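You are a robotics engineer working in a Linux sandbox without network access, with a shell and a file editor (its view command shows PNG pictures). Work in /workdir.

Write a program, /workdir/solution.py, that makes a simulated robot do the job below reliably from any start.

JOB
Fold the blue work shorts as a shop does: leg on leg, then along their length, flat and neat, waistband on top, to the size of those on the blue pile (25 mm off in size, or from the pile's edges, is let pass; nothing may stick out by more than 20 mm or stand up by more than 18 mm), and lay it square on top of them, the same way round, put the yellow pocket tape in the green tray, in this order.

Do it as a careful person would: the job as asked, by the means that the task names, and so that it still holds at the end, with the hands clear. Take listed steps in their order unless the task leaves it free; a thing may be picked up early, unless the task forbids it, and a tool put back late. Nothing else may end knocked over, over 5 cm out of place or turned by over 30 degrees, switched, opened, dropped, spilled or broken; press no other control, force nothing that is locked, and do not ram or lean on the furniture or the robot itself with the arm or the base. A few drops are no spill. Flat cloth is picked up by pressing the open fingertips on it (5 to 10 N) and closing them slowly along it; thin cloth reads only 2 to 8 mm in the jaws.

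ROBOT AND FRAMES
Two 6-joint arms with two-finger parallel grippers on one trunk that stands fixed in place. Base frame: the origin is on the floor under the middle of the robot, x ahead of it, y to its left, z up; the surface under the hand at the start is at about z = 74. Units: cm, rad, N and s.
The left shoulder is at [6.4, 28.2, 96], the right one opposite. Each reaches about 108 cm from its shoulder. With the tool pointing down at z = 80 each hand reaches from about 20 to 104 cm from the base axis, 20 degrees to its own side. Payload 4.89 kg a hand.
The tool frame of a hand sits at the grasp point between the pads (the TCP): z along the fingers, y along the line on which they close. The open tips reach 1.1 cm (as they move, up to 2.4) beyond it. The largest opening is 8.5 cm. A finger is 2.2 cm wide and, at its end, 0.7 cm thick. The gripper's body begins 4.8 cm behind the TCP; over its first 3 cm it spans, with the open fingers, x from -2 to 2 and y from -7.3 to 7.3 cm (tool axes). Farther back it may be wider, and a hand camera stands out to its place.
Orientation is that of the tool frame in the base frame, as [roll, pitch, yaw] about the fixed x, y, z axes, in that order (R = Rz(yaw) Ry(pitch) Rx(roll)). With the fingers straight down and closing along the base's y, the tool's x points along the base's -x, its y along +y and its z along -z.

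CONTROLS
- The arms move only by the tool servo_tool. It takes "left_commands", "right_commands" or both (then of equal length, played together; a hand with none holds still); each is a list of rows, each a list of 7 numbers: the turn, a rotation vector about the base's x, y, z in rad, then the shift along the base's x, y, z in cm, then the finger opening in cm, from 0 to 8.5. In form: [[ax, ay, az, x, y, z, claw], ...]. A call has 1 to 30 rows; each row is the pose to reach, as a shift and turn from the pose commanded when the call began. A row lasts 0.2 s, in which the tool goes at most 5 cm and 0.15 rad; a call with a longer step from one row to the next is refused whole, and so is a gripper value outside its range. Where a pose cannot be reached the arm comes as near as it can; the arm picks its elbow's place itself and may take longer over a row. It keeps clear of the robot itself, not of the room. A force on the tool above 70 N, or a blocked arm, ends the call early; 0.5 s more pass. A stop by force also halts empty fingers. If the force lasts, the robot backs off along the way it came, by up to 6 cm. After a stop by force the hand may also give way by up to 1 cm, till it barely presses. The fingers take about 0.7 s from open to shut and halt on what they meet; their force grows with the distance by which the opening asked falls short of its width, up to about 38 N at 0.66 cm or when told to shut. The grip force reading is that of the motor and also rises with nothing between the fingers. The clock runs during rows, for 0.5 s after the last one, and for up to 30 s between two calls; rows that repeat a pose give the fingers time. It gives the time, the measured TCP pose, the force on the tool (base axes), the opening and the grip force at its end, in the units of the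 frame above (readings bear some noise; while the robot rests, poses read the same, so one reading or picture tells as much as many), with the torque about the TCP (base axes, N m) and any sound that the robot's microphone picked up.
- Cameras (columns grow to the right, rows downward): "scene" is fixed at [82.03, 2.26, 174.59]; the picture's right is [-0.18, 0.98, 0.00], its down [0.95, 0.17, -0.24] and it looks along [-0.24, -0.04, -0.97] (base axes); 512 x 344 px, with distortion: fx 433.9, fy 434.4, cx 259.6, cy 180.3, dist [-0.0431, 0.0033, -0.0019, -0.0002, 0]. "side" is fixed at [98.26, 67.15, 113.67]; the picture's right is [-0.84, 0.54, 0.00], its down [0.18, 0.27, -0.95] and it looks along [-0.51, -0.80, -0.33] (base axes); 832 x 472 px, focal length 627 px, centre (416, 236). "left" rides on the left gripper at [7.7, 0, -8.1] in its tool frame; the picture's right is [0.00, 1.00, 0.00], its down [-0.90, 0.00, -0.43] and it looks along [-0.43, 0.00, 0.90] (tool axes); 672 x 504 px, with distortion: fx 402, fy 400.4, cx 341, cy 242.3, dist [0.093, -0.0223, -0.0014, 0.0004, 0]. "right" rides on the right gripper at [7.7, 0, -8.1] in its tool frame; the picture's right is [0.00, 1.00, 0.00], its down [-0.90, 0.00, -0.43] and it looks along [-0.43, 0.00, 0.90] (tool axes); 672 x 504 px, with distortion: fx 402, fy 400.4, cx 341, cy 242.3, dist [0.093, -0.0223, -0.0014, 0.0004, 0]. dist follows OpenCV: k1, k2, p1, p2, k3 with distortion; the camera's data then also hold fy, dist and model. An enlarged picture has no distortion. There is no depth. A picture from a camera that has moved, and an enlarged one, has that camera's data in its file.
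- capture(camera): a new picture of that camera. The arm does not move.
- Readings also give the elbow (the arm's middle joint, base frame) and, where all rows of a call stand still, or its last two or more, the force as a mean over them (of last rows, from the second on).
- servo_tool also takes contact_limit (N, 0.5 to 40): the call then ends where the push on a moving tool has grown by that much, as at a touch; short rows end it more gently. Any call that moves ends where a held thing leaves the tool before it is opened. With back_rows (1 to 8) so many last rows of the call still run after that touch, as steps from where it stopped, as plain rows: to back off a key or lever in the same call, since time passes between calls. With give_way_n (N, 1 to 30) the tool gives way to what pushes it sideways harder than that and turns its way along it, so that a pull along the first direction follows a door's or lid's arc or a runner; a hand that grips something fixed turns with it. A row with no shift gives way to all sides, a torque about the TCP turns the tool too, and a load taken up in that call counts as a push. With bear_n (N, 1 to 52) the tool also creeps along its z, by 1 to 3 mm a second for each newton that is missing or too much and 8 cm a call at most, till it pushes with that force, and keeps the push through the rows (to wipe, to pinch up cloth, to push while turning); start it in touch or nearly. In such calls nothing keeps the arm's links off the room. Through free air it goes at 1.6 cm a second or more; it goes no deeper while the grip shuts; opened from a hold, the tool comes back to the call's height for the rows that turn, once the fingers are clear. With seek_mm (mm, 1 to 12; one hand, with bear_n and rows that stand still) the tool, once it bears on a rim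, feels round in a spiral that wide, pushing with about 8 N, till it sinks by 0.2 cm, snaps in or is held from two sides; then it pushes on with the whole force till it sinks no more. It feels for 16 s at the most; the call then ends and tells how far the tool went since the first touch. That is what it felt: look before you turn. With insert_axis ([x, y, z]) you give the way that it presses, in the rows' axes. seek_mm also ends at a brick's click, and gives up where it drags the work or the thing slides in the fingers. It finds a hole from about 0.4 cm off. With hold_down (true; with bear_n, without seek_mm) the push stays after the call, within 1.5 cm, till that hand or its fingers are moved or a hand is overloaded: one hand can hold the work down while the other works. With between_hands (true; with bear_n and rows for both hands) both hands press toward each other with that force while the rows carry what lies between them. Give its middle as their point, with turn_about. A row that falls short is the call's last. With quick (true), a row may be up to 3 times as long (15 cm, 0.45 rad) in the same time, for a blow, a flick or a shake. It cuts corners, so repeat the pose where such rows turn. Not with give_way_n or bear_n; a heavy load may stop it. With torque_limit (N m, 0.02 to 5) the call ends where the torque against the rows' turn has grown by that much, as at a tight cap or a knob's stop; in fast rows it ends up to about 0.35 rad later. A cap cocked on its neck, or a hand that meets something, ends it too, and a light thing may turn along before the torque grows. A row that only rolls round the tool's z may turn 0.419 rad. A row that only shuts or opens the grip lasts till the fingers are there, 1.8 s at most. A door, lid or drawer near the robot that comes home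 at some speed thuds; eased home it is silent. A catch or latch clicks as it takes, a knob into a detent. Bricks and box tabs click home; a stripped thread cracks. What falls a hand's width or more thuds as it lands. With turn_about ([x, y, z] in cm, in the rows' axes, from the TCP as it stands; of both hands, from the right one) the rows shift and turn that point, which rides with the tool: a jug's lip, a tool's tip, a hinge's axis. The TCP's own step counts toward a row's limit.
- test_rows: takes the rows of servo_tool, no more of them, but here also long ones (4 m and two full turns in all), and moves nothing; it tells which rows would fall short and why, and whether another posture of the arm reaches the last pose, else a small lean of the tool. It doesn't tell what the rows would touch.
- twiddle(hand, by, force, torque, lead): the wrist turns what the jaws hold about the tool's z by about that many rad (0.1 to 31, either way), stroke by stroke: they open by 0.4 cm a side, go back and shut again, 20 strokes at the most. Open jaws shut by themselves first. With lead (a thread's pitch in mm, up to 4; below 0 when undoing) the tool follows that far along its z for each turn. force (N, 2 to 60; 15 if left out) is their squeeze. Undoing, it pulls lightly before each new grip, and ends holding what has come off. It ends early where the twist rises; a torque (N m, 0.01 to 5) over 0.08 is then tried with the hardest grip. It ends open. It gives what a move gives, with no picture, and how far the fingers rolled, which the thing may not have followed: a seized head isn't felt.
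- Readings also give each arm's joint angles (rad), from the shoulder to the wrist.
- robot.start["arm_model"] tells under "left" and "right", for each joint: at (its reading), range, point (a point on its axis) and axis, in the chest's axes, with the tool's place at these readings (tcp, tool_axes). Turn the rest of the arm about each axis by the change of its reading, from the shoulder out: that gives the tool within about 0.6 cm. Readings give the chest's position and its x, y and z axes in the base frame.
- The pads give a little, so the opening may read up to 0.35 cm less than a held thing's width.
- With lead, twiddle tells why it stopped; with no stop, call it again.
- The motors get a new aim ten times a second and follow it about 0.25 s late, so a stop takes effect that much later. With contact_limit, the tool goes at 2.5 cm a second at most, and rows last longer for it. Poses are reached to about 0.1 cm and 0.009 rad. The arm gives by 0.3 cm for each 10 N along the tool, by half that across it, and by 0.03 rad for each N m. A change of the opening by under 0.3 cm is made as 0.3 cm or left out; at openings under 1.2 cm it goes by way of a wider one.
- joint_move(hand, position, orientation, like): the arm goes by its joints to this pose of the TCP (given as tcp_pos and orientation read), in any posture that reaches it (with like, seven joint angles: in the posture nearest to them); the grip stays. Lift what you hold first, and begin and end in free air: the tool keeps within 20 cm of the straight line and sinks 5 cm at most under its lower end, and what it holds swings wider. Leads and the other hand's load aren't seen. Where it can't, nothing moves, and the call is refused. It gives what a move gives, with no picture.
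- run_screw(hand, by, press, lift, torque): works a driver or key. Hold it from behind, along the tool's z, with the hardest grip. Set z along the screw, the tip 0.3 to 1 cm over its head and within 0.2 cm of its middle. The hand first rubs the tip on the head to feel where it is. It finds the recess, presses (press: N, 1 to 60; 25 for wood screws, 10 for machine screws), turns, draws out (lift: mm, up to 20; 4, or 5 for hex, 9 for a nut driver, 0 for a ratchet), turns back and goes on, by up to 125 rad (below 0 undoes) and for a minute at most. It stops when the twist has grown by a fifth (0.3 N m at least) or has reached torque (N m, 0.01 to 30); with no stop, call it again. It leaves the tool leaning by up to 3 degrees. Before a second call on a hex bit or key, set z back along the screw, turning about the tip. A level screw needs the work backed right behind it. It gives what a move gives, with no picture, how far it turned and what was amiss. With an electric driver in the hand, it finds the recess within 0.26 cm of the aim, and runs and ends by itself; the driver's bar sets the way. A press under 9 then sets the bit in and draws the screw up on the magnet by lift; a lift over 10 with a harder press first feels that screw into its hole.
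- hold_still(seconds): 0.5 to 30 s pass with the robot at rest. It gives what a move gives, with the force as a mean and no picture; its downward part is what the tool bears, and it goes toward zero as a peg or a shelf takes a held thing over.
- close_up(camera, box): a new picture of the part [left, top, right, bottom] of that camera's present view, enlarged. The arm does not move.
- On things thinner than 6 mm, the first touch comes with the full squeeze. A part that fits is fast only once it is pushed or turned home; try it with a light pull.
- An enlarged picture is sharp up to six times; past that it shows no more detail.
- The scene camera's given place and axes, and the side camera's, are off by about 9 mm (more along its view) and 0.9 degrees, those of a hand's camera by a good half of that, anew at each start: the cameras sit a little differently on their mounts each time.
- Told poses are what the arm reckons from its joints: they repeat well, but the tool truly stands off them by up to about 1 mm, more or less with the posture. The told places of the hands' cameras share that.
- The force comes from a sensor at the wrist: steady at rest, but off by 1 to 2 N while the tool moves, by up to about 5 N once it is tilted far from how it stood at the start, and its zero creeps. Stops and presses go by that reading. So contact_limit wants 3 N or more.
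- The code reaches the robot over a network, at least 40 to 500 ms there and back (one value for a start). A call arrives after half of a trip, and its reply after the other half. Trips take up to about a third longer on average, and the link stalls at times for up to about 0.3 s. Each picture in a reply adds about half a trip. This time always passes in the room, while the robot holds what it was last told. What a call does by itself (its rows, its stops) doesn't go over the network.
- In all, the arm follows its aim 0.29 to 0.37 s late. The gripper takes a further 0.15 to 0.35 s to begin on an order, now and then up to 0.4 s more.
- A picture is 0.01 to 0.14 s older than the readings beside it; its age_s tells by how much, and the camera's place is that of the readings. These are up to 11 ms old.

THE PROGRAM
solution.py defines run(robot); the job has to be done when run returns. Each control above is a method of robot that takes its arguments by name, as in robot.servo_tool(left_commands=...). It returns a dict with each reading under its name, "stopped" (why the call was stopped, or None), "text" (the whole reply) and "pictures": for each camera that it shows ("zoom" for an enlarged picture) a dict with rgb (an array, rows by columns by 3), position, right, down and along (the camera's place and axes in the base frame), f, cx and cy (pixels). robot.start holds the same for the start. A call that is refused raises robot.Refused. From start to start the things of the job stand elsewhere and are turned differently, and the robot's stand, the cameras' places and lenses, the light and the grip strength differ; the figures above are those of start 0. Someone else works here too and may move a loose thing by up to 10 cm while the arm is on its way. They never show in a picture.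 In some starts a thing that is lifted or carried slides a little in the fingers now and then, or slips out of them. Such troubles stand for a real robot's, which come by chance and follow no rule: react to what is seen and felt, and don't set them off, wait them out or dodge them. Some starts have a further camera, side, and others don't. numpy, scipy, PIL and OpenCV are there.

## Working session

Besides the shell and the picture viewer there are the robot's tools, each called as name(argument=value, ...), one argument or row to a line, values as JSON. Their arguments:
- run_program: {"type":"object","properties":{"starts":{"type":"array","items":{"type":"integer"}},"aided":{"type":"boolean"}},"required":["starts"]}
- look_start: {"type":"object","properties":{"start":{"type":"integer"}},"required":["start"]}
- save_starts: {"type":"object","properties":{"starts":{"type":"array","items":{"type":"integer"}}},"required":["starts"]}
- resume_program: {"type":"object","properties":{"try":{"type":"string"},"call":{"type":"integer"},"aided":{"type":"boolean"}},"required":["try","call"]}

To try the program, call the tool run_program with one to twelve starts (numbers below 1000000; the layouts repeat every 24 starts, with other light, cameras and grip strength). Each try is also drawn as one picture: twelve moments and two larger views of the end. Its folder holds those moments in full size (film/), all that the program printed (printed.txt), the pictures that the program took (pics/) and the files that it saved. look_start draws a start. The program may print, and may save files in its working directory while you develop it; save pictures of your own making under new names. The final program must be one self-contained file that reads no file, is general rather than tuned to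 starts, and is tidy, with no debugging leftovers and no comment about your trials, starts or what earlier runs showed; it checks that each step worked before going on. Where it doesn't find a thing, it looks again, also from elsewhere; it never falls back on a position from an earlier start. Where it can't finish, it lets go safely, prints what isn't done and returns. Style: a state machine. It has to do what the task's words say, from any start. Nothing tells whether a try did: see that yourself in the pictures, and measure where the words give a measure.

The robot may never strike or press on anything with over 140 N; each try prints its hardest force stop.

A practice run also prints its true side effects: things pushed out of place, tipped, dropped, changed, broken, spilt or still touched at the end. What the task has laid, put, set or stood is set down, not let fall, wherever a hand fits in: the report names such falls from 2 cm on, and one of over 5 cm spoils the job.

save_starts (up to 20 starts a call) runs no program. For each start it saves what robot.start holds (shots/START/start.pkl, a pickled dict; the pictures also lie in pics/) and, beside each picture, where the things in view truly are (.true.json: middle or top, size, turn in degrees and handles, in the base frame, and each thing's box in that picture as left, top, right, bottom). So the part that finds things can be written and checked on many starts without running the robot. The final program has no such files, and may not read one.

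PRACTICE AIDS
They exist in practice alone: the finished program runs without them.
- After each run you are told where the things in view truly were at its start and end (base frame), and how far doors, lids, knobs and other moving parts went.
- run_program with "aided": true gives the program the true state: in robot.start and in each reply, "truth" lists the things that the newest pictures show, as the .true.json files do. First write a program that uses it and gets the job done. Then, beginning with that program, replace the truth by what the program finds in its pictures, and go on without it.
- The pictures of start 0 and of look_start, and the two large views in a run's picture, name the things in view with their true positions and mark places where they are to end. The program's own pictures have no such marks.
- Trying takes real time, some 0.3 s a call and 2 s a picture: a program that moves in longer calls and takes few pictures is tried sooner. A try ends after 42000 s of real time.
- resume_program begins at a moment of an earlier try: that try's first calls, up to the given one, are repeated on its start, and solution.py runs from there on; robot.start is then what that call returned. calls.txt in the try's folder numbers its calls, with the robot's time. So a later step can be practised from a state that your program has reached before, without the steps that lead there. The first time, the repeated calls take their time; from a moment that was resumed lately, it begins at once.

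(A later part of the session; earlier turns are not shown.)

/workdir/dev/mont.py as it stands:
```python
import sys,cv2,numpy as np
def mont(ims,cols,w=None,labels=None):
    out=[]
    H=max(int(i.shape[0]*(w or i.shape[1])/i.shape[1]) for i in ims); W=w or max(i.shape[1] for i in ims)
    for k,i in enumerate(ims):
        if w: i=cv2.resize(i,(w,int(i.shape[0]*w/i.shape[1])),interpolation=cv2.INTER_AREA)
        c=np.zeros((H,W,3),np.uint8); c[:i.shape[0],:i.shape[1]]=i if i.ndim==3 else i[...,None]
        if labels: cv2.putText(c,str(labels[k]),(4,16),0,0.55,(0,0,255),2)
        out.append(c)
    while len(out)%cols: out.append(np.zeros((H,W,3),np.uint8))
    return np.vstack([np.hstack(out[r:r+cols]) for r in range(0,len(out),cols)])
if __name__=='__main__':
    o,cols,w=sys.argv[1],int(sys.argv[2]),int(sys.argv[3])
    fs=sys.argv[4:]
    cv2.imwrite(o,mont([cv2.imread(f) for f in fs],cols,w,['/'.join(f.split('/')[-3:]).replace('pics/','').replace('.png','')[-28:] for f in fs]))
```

View /tmp/a.png

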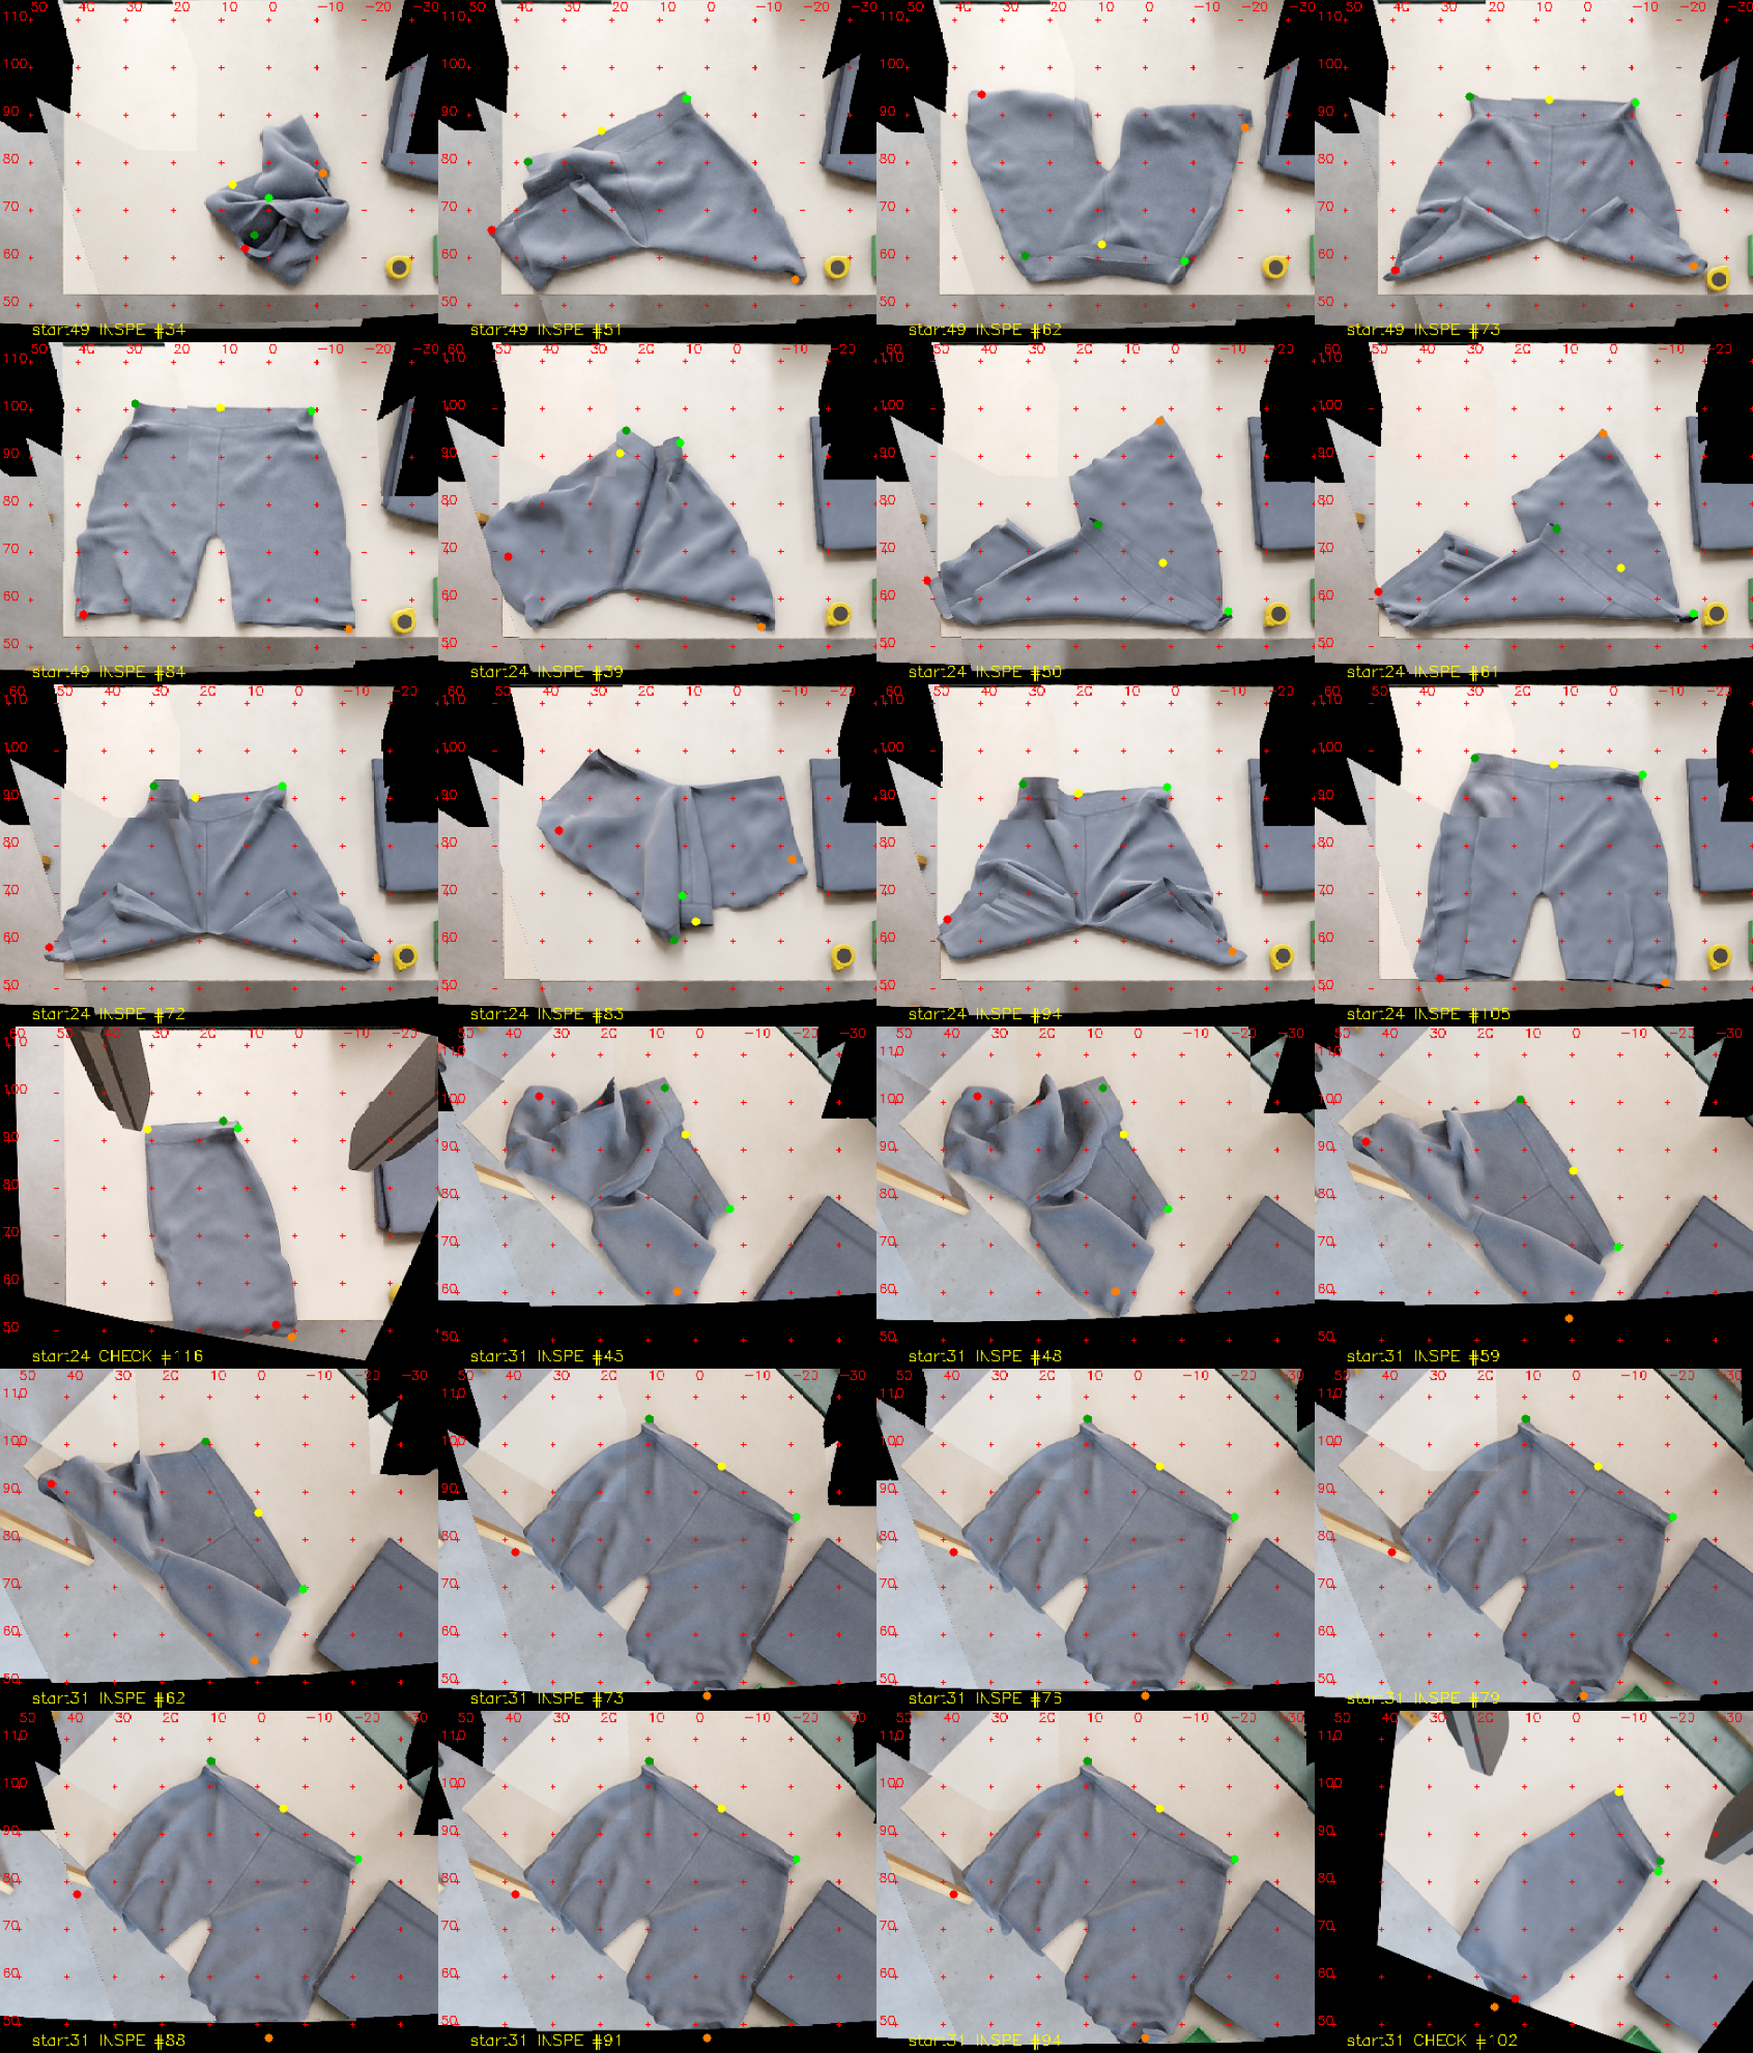

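```bash
cd /workdir/dev; awk '/^== LEG_ON_LEG/{f=1} /^== UNSTACK/{exit} f' ../runs/015_start50/log.txt | grep -v '^       own' | cut -c1-250; cat r15.py; cat off.py | head -60
```

```text
== LEG_ON_LEG
  #69 rows 9 wall 2091 t 138.7  L [96.8 21.  76.8] F[0.2 0.  0. ] o4.49 R [72.5 21.6 76.8] F[-0.5  0.5  1. ] o4.49
  #70 rows 17 wall 2207 t 142.9  L [97.1 20.8 76.8] F[-0.2 -1.8  6.7] o0.56 R [72.8 21.7 76.9] F[ 0.8 -1.1  6.8] o0.81
  #71 rows 2 wall 2244 t 144.0  L [96.7 21.1 80.2] F[-0.7 -0.1 -0.7] o0.52 R [72.4 21.7 80.4] F[0.1 0.6 0. ] o0.64
== LAY_DOUBLED
  #72 rows 30 wall 2380 t 150.8  L [ 59.7 -22.8 130.8] F[-3.1  1.7 -2.3] o0.52 R [ 42.7 -12.6 116.5] F[ 0.9 -0.1  1.1] o0.60
  #73 rows 2 wall 2395 t 152.0  L [ 59.7 -22.8 130.8] F[-3.5  2.  -2.8] o0.52 R [ 42.8 -12.5 116.5] F[ 1.2 -0.8  1.2] o0.60
  #74 rows 23 wall 2504 t 157.3  L [93.8 33.6 77.2] F[-6.2 -1.2  2. ] o0.48 R [68.1 30.1 77.5] F[1.5 1.8 4.2] o0.40
  #75 rows 9 wall 2557 t 160.0  L [93.9 37.1 80.7] F[-2.1 -0.4  1.7] o2.60 R [64.3 31.1 80.2] F[-1.7  0.1  0.2] o2.60
doubled [97. 34.] 5.0 C [-2.6, 3.6, 74.2] W [-4.8, 18.0, 76.0] [-5.3, 20.6, 74.3] H [-36.4, 23.3, 59.8] [-41.2, 23.1, 59.5] top 77.0 box [[-39.4, 1.3], [-42.5, 23.0], [-5.4, 21.5], [-2.2, 2.1]] twist {'left': 1.3322676295501878e-15, 'right': 1.332267
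== CHECK_LEGS
  #76 rows 9 wall 2565 t 162.7  L [ 70.6  18.8 117.6] F[ 0.7 -0.5 -0.3] o8.52 R [ 79.5 -23.  115.6] F[0.5 0.1 0.6] o8.52
  #77 capture left CHECK_LEGS
  #78 capture right CHECK_LEGS
doubled [94.  33.2] 1.2427963505305524 C [0.6, 3.0, 74.2] W [-0.6, 17.5, 76.0] [-1.0, 20.2, 74.3] H [-31.8, 24.9, 59.8] [-36.6, 25.0, 59.5] top 77.0 box [[-36.2, 3.1], [-37.9, 25.0], [-1.0, 21.1], [1.0, 1.5]] twist {'left': 1.3322676295501878e-15, 'r
covers 1.0 beyond (1.348449945449829, array([93. , 12.5])) pile [ 76.1 -11.3] 16.757660799121936
  #79 capture side CHECK_LEGS
== probe
  #80 rows 7 wall 2578 t 165.9  R [99.9 -7.6 81.5] F[-0.3  0.2  0.8] o0.00
  #81 rows 7 wall 2586 t 168.0  R [100.5  -7.5  80.2] F[-0.6  0.3  0.9] o0.00
  #82 rows 2 wall 2590 t 169.3  R [99. -8. 88.] F[-0.5  0.8  0.4] o0.00
  #83 rows 5 wall 2597 t 171.1  R [103.  -18.2  81.5] F[-0.5  0.7  0.7] o0.00
  #84 rows 7 wall 2604 t 173.2  R [103.5 -18.1  80.6] F[-0.6  0.6  0.4] o0.00
  #85 rows 2 wall 2608 t 174.6  R [102.1 -18.4  87.9] F[-0.3  0.9  0.7] o0.00
felt [78.06, 78.41]
== FOLD
  #86 rows 10 wall 2634 t 177.3  L [67.3 30.1 76.8] F[0.4 0.2 1.3] o6.08 R [67.7  9.8 76.7] F[0.2 0.2 1.3] o6.01
  #87 rows 17 wall 2768 t 181.5  L [67.4 30.1 76.9] F[ 1.8 -1.1  6.7] o0.85 R [67.9  9.8 76.9] F[0.4 0.8 8.3] o0.85
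  #88 rows 2 wall 2807 t 182.6  L [67.2 30.1 80.3] F[-0.5 -0.6 -1.5] o0.81 R [67.7  9.9 80.3] F[ 0.   0.8 -0.6] o0.75
  #89 capture scene FOLD
== FLING
  #90 rows 30 wall 3049 t 189.8  L [ 93.3  -8.7 108.7] F[ 0.3 -0.5 -2.4] o0.72 R [101.7 -27.8 109.2] F[-0.9  1.6 -0.5] o0.75
  #91 rows 3 wall 3110 t 191.2  L [ 93.3  -8.7 108.7] F[ 0.2 -0.9 -2.2] o0.72 R [101.8 -27.8 109.2] F[-1.   1.6 -0.4] o0.75
  #92 rows 6 wall 3234 t 194.1  L [94.1 -8.5 87.7] F[-0.3 -0.2 -0.2] o0.72 R [102.6 -27.4  88.4] F[-0.4  0.8  0. ] o0.75
  #93 rows 5 wall 3361 t 196.0  L [ 84.  -12.   82.5] F[ 1.2  0.5 -1.1] o0.72 R [ 90.6 -31.2  82.5] F[ 0.6  0.5 -0.3] o0.75
  #94 capture scene FLING
on pile C [32.8, 3.1, 74.4] W [32.4, 17.8, 75.7] [31.6, 20.5, 74.3] H [28.5, 23.8, 74.2] [26.1, 23.3, 74.3] top 82.5 box [[7.6, 0.6], [8.1, 25.5], [29.6, 24.2], [33.6, 2.0]]
  #95 capture scene FLING
edge [28.5 28.5 28.5 28.2 28.2 28.2 28.2 28.2 28.2 28.  28. ] [4.5 4.  4.  4.  4.  3.8 3.8 3.5 3.5 3.8 3.8]
  #96 capture left FLING
  #97 capture right FLING
== FLING
  #98 rows 24 wall 3699 t 202.9  L [ 92.7  -8.8 109.5] F[ 0.  -1.  -2.2] o0.72 R [101.2 -27.9 110. ] F[-1.2  1.1 -0.1] o0.75
  #99 rows 6 wall 3823 t 205.8  L [94.1 -8.4 86.7] F[-0.4 -0.5 -1. ] o0.72 R [102.5 -27.5  87.3] F[-0.9  1.3  0.3] o0.75
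  #100 rows 5 wall 3956 t 208.5  L [ 84.1 -12.   82.5] F[ 1.3  0.5 -1.3] o0.68 R [ 90.5 -31.2  82.3] F[0.4 0.6 0.4] o0.75
  #101 capture scene FLING
on pile C [32.8, 3.5, 74.3] W [32.4, 18.1, 75.7] [31.7, 20.8, 74.4] H [29.9, 24.4, 74.9] [27.1, 24.5, 74.8] top 82.5 box [[7.7, 0.7], [8.2, 25.5], [30.5, 23.8], [33.6, 2.2]]
  #102 capture scene FLING
edge [28.5 28.5 28.5 28.2 28.2 28.2 28.2 28.2 28.2 28.  28. ] [4.5 4.5 4.  4.2 4.  4.  4.2 4.2 4.  4.2 4.2]
  #103 capture left FLING
  #104 capture right FLING
== FLING
  #105 rows 25 wall 4209 t 216.1  L [ 92.8  -8.9 110.6] F[ 0.1 -0.3 -2. ] o0.68 R [101.2 -27.9 111.3] F[-1.1  1.3  0. ] o0.75
  #106 rows 6 wall 4262 t 218.3  L [94.2 -8.4 86.7] F[-0.1 -0.4 -0.5] o0.68 R [102.6 -27.5  87.2] F[-0.9  0.7 -0.2] o0.75
  #107 rows 5 wall 4328 t 220.2  L [ 84.  -12.1  82.5] F[ 0.8  0.5 -1.3] o0.68 R [ 90.5 -31.2  82.5] F[0.2 0.4 0. ] o0.72
  #108 capture scene FLING
on pile C [32.1, 3.5, 74.1] W [32.2, 18.1, 75.3] [30.5, 20.5, 74.3] H [29.7, 24.5, 74.9] [27.1, 24.9, 74.3] top 82.6 box [[7.7, 0.8], [8.1, 25.5], [30.4, 24.0], [32.8, 1.9]]
  #109 capture scene FLING
edge [28.5 28.5 28.5 28.2 28.2 28.2 28.2 28.2 28.2 28.  28. ] [4.  3.5 3.5 3.8 3.8 3.8 3.5 3.2 3.2 3.5 3.5]
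  #110 capture left FLING
  #111 capture right FLING
== STACK
  #112 rows 4 wall 4422 t 222.8  L [ 77.5 -13.8  80.1] F[0.4 0.9 2.1] o0.68 R [ 83.4 -33.1  80. ] F[-0.3 -0.2  1.5] o0.75
  #113 rows 7 wall 4491 t 225.8  L [ 74.1 -14.9  83.1] F[ 0.2  0.3 -0.6] o2.56 R [ 79.9 -34.2  83.2] F[-0.7  0.1  0.3] o2.64
on pile C [27.3, 3.8, 77.4] W [26.4, 18.6, 79.0] [25.7, 21.2, 77.8] H [23.5, 25.4, 77.5] [21.7, 26.3, 77.4] top 80.6 box [[0.5, 0.7], [0.4, 25.7], [23.5, 25.4], [27.5, 2.3]]
== CHECK_STACK
  #114 rows 6 wall 4498 t 227.8  L [ 74.1 -14.9  88. ] F[-0.1  0.5 -1. ] o2.60 R [ 79.9 -34.2  88. ] F[-0.4  0.1  0.4] o2.64
  #115 rows 11 wall 4507 t 230.9  L [ 44.2  46.  116. ] F[ 0.1 -0.7 -0.9] o8.52 R [ 81.2 -23.  112. ] F[0.3 0.4 0.4] o8.48
  #116 capture right CHECK_STACK
truth [{'name': 'blue work shorts', 'centre': [91.9, -19.9, 78.3], 'corners': [[76.8, -11.8, 78.8], [83.9, -35.8, 79.0], [105.9, -28.8, 77.5], [103.1, -5.5, 78.0]], 'top_z': 80.6, 'own_corners': [[105.9, -28.8, 77.5], [104.4, -30.2, 77.4], [106.7, -2
  #117 rows 6 wall 4516 t 233.2  L [69.9 13.6 92.5] F[-2.9  0.3  2.1] o8.52
  #118 capture left low
  #119 capture side low
== probe
  #120 rows 7 wall 4537 t 235.9  R [99.9 -7.7 81.5] F[-0.2  0.7  1.2] o0.00
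  #121 rows 7 wall 4593 t 238.1  R [100.4  -7.5  80.5] F[-1.2  0.4  1.9] o0.00
  #122 rows 2 wall 4621 t 239.2  R [99.  -8.1 87.9] F[-0.1  0.4 -0.1] o0.00
  #123 rows 5 wall 4636 t 241.0  R [103.  -18.1  81.5] F[-0.2  0.8  0.7] o0.00
  #124 rows 7 wall 4703 t 243.1  R [103.6 -18.1  80.4] F[-1.7  1.2  2.7] o0.00
  #125 rows 2 wall 4739 t 244.3  R [102.  -18.4  87.9] F[ 0.   0.6 -0.1] o0.00
felt [78.33, 78.24]
== RESTACK
  #126 rows 10 wall 4767 t 247.2  L [ 79.2 -13.4  80.9] F[-1.1  0.   2.1] o4.52 R [ 85.3 -33.3  80.7] F[0.3 0.4 0.7] o4.52
  #127 rows 17 wall 4935 t 251.3  L [ 79.5 -13.7  80.6] F[ 2.7 -9.6  7. ] o0.68 R [ 85.5 -33.1  80.8] F[0.7 6.3 7.7] o0.56
  #128 rows 3 wall 5014 t 253.3  L [ 78.3 -13.   84.3] F[  5.7 -18.3  -1.1] o0.72 R [ 85.  -32.8  84.3] F[-4.3 18.6  0.2] o0.48
== FLING
  #129 rows 25 wall 5191 t 259.1  L [ 93.3  -8.8 108.3] F[  5.6 -16.7  -2.7] o0.72 R [101.9 -28.2 109.3] F[-6.5 17.8  0.2] o0.48
  #130 rows 6 wall 5257 t 261.1  L [94.1 -8.5 88. ] F[  6.2 -17.9  -2. ] o0.72 R [102.8 -28.   88.4] F[-7.8 19.8  1.6] o0.52
  #131 rows 5 wall 5322 t 262.9  L [ 84.1 -11.9  82.5] F[  6.8 -18.3  -2. ] o0.72 R [ 90.8 -31.8  82.2] F[-5.1 19.8  1.8] o0.52
  #132 capture scene FLING
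on pile C [30.8, 4.4, 75.9] W [30.5, 18.9, 77.9] [28.6, 21.5, 76.5] H [30.9, 24.9, 75.0] [29.6, 25.3, 74.2] top 83.7 box [[7.5, 2.1], [7.8, 25.0], [31.5, 24.3], [31.4, 2.8]]
  #133 capture scene FLING
edge [28.5 28.5 28.5 28.2 28.2 28.2 28.2 28.2 28.2 28.  28. ] [2.5 2.5 2.5 2.8 2.8 2.5 2.2 2.2 2.  2.2 2.5]
  #134 capture left FLING
  #135 capture right FLING
== FLING
  #136 rows 24 wall 5519 t 269.4  L [ 92.8  -8.9 109.3] F[  6.1 -18.7  -2.4] o0.72 R [101.3 -28.5 110.2] F[-7.4 19.5  0.2] o0.52
  #137 rows 6 wall 5578 t 271.5  L [94.  -8.5 86.9] F[  6.9 -20.3  -1.7] o0.72 R [102.7 -28.1  87.4] F[-8.  20.   2.1] o0.52
  #138 rows 5 wall 5644 t 273.2  L [ 84.1 -11.9  82.5] F[  7.4 -20.5  -1.8] o0.72 R [ 90.8 -31.9  82.2] F[-5.6 22.1  1.9] o0.52
  #139 capture scene FLING
on pile C [30.8, 4.6, 76.5] W [30.1, 19.1, 77.9] [28.4, 21.7, 76.5] H [31.0, 24.9, 74.9] [29.8, 25.0, 74.2] top 83.7 box [[7.2, 2.4], [8.0, 25.2], [31.6, 24.6], [31.4, 3.0]]
  #140 capture scene FLING
edge [28.5 28.5 28.5 28.2 28.2 28.2 28.2 28.2 28.2 28.  28. ] [2.5 2.5 2.5 2.8 2.5 2.5 2.  2.  2.  2.2 2.5]
  #141 capture left FLING
  #142 capture right FLING
== FLING
  #143 rows 25 wall 5890 t 280.2  L [ 92.8  -8.8 110.2] F[  7.2 -20.7  -2.2] o0.72 R [101.5 -28.6 111.3] F[-8.3 22.  -0.2] o0.52
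  #144 rows 6 wall 5963 t 282.2  L [94.1 -8.5 87. ] F[  7.2 -21.2  -1.6] o0.75 R [102.9 -28.2  87.5] F[-9. 22.  2.] o0.52
  #145 rows 5 wall 6031 t 284.0  L [ 84.1 -11.9  82.5] F[  7.7 -22.7  -2.2] o0.75 R [ 90.8 -32.1  82.2] F[-6.6 23.3  1.6] o0.52
  #146 capture scene FLING
on pile C [30.2, 3.8, 75.9] W [30.4, 18.6, 78.5] [28.9, 21.1, 77.1] H [24.1, 23.0, 76.8] [21.4, 26.7, 76.9] top 83.7 box [[7.6, 2.3], [7.9, 25.3], [25.9, 25.7], [30.9, 2.3]]
  #147 capture scene FLING
edge [28.5 28.5 28.5 28.2 28.2 28.2 28.2 28.2 28.2 28.  28. ] [2.  2.  2.  2.  2.  1.8 1.8 1.8 1.8 2.  2. ]
  #148 capture left FLING
  #149 capture right FLING
== STACK
  #150 rows 4 wall 6135 t 286.6  L [ 77.5 -13.8  80.3] F[  6.1 -22.2   1.6] o0.81 R [ 83.6 -34.3  80.4] F[-7.  23.8  6.4] o0.52
  #151 rows 7 wall 6197 t 288.8  L [ 74.  -14.2  83.3] F[ 0.7  0.5 -0.7] o2.56 R [ 80.3 -36.4  83.3] F[-0.8  0.4  0.1] o2.64
on pile C [25.0, 5.2, 77.4] W [23.6, 20.0, 80.6] [22.7, 22.2, 79.4] H [23.4, 24.2, 77.8] [21.2, 26.9, 77.3] top 82.2 box [[1.2, 1.9], [1.3, 25.6], [24.2, 24.7], [25.6, 3.9]]
== CHECK_STACK
  #152 rows 10 wall 6207 t 291.5  L [ 44.1  46.  116. ] F[ 0.3 -0.6  0.3] o8.52 R [ 80.1 -23.1 114.7] F[-0.3  0.7  0. ] o8.52
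  #153 capture right CHECK_STACK
truth [{'name': 'blue work shorts', 'centre': [91.9, -20.4, 78.7], 'corners': [[77.8, -12.8, 78.2], [84.7, -35.4, 77.6], [106.4, -28.0, 78.5], [101.7, -7.6, 78.0]], 'top_z': 82.2, 'own_corners': [[105.5, -27.7, 77.8], [104.1, -30.9, 77.3], [104.4, -2
  #154 rows 6 wall 6214 t 293.8  L [70.  13.5 92.6] F[-2.8  0.2  1.8] o8.52
  #155 capture left low
  #156 capture side low
== probe
  #157 rows 7 wall 6231 t 296.4  R [99.8 -7.6 81.5] F[-0.2  0.8  0.8] o0.00
  #158 rows 7 wall 6281 t 298.6  R [100.6  -7.5  80.1] F[-0.7  1.   0.9] o0.00
  #159 rows 2 wall 6301 t 299.8  R [98.9 -8.1 87.9] F[-0.2  0.6 -0.2] o0.00
  #160 rows 5 wall 6314 t 301.5  R [103.  -18.1  81.5] F[-0.7  0.7  0.7] o0.00
  #161 rows 7 wall 6362 t 303.7  R [103.6 -18.   80.4] F[-0.9  0.8  0.7] o0.00
  #162 rows 2 wall 6388 t 304.8  R [102.  -18.4  88. ] F[-0.4  1.   0.4] o0.00
felt [77.93, 78.24]
from r12 import *
ims=[]
for r in sys.argv[1].split(','):
    L=[l for l in open(f'/workdir/runs/{r}/log.txt') if l.startswith('covers')][-1]; v=[float(x) for x in re.findall(r'-?\d+\.?\d*',L[L.index('pile'):])]; P=Frame(v[:2],v[2])
    for g in groups(r):
        if g[0]['tag'] not in ('CHECK_STACK','end','pat','PRESS'): continue
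        for p in g:
            if p['camera']!='right': continue
            k=11; A,B=np.meshgrid(33-np.arange(40*k)/k,-6+np.arange(42*k)/k,indexing='ij'); XY=P.place(np.dstack([A,B]))
            pix,d=project(p,np.dstack([XY,np.full(A.shape,78.0)])); im=cv2.remap(p['rgb'],pix,None,cv2.INTER_CUBIC)
            im=np.ascontiguousarray((255*(1-np.exp(-2.5*im/255.))/(1-np.exp(-2.5))).astype(np.uint8)[...,::-1])
            cv2.polylines(im,[np.int32([( (b+6)*k,(33-a)*k) for a,b in PILE_OUTLINE])],True,(0,255,0),1)
            cv2.putText(im,'%s %s #%d'%(r[4:],g[0]['tag'],p['n']),(30,im.shape[0]-8),0,0.5,(0,0,255),1); ims.append(im)
cv2.imwrite('/tmp/a.png',mont(ims,4,462))
import sys,pickle,glob,re; sys.path.insert(0,'/workdir/dev')
from core import *
from mont import mont
np.set_printoptions(precision=1,suppress=True,linewidth=220)
S0=pickle.load(open('/workdir/shots/3/start.pkl','rb'))
ARM={h:Arm(S0,h) for h in HANDS}
def cap(f):
    p=pickle.load(open(f,'rb')); p['rgb']=cv2.imdecode(p['rgb'],1); s=p['state']
    if 'mounting' in p: p=remounted(p,p['mounting'])
    p['hidden']=robot_mask(p,p['camera'],{h:(ARM[h],np.array(s[h+'_tcp_pos']),Rotation.from_euler('xyz',s[h+'_orientation']).as_matrix(),s[h+'_opening']) for h in HANDS})
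    return p
def caps(run): return sorted(glob.glob(f'/workdir/runs/{run}/**/cap*.pkl',recursive=True))
def show(img):
    "grid image -> robot's view (x up, y left), BGR"
    if img.ndim==2: img=np.dstack([img.astype(np.uint8)*255]*3)
    return np.ascontiguousarray(img.transpose(1,0,2)[::-1,::-1,::-1])
def poly(img,pts,col,closed=True,w=1): cv2.polylines(img,[Grid.cells(pts).reshape(-1,1,2)],closed,col,w)
def dot(img,p,col,r=4): cv2.circle(img,tuple(int(v) for v in Grid.cells(np.asarray(p)[:2])),r,col,-1)
def ortho_of(ps,z=74.7,box=(35,125,-55,65),scale=1,own=True):
    img=np.zeros(Grid.SHAPE+(3,),np.uint8)
    for p in ps:
        v=TopView(p,z); img[v.seen]=v.rgb[v.seen]
    img=(255*(img/255.)**0.7).astype(np.uint8)
    if own:
        for t in ps[-1]['truth'] or []:
            if 'own_corners' in t:
                for k,c in enumerate(t['own_corners']+[t['neck']]): dot(img,c,[(255,0,0),(255,0,0),(0,255,0),(0,255,0),(255,255,0)][k],3)
    (c0,r0),(c1,r1)=Grid.cells((box[0],box[2])),Grid.cells((box[1],box[3]))
    return show(img[r0:r1,c0:c1])
def groups(run):
    G=[]
    for f in caps(run):
        p=cap(f); p['n']=int(f[-7:-4])
        if G and G[-1][-1]['tag']==p['tag'] and G[-1][-1]['n']==p['n']-1: G[-1].append(p)
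        else: G.append([p])
    return G
def raw(p):
    im=(255*(p['rgb']/255.)**0.7).astype(np.uint8)[...,::-1]
    return np.ascontiguousarray(im[::-1,::-1] if p['camera'] in HANDS and np.array(p['down'])[2]>0.3 else im)
def zoom(p,c,half=22,z=75.0,px=18,gain=2.0,ticks=True):
    "top view around c, x up / y left, ticks each 10 cm"
    hx,hy=(half,half) if np.isscalar(half) else half
    X,Y=np.meshgrid(c[0]+hx-np.arange(int(2*hx*px))/px,c[1]+hy-np.arange(int(2*hy*px))/px,indexing='ij')
    ps=p if isinstance(p,list) else [p]; out=np.zeros(X.shape+(3,),np.uint8)
    for q in ps:
        pix,d=project(q,np.dstack([X,Y,np.full(X.shape,z)]))
        ok=cv2.remap(np.uint8(~q['hidden']),pix,None,cv2.INTER_NEAREST).astype(bool)&(d>1)
        if len(ps)==1: ok[:]=True
        out[ok]=cv2.remap(q['rgb'],pix,None,cv2.INTER_CUBIC)[ok]
    im=np.ascontiguousarray((255*(1-np.exp(-gain*out/255.)) /(1-np.exp(-gain))).astype(np.uint8)[...,::-1])
    if ticks:
        for x in range(0,140,10):
            for y in range(-80,80,10):
                u,v=int((c[1]+hy-y)*px),int((c[0]+hx-x)*px); cv2.drawMarker(im,(u,v),(0,0,255),0,5)
                if 0<v<im.shape[0] and 0<=u<10*px: cv2.putText(im,str(x),(2,v),0,0.4,(0,0,255),1)
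                if 0<u<im.shape[1] and 0<=v<10*px: cv2.putText(im,str(y),(u,10),0,0.4,(0,0,255),1)
    for t in ps[-1]['truth'] or []:
        if 'own_corners' in t:
            for k,q in enumerate(t['own_corners']+[t['neck']]): cv2.circle(im,(int((c[1]+hy-q[1])*px),int((c[0]+hx-q[0])*px)),4,[(0,0,255),(0,128,255),(0,255,0),(0,160,0),(0,255,255)][k],-1)
    return im
```

```bash
cd /workdir; ls; ls dev; wc -l dev/core.py dev/job.py dev/dbg.py dev/e13.py; ls runs | tail -30
```

```text
dev
pics
runs
shots
solution.py
start0
all.sh
c1.py
c2.py
chain.py
chain2.py
chain3.py
core.py
core_e11.py
core_e12.py
core_e13.py
core_e13a.py
core_e4.py
core_e5.py
dbg.py
e1.py
e10.py
e11.py
e12.py
e13.py
e2.py
e3.py
e4.py
e5.py
e6.py
geo.py
ideal.py
job.py
job_e11.py
job_e12.py
job_e13.py
job_e13a.py
kin.py
lays.pkl
lib0.py
m1.png
m15.png
m2.png
m3.png
m9.png
maps.py
mk.sh
mk36.py
mock.py
mont.py
off.py
r1.py
r11.py
r12.py
r13.py
r14.py
r15.py
r16.py
r17.py
r18.py
r19.py
r2.py
r3.py
r4.py
r5.py
r6.py
s1.py
s2.py
s3.py
s4.py
s5.py
s6.py
s7.py
six.sh
skills.py
skills_e4.py
skills_e5.py
t1.py
t2.py
t3.py
v1.py
v2.py
v3.py
w1.py
w2.py
w3.py
w4.py
w5.py
w6.py
w7.py
  702 dev/core.py
  922 dev/job.py
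   84 dev/dbg.py
   26 dev/e13.py
 1734 total
009_start15
009_start17
009_start21
009_start3
010_start25
010_start29
010_start34
010_start36
010_start43
010_start47
011_start25
011_start29
011_start34
011_start36
011_start43
011_start47
012_start36
013_start36
014_start24
014_start28
014_start30
014_start31
014_start49
014_start71
015_start48
015_start50
015_start55
015_start59
015_start61
015_start73
```

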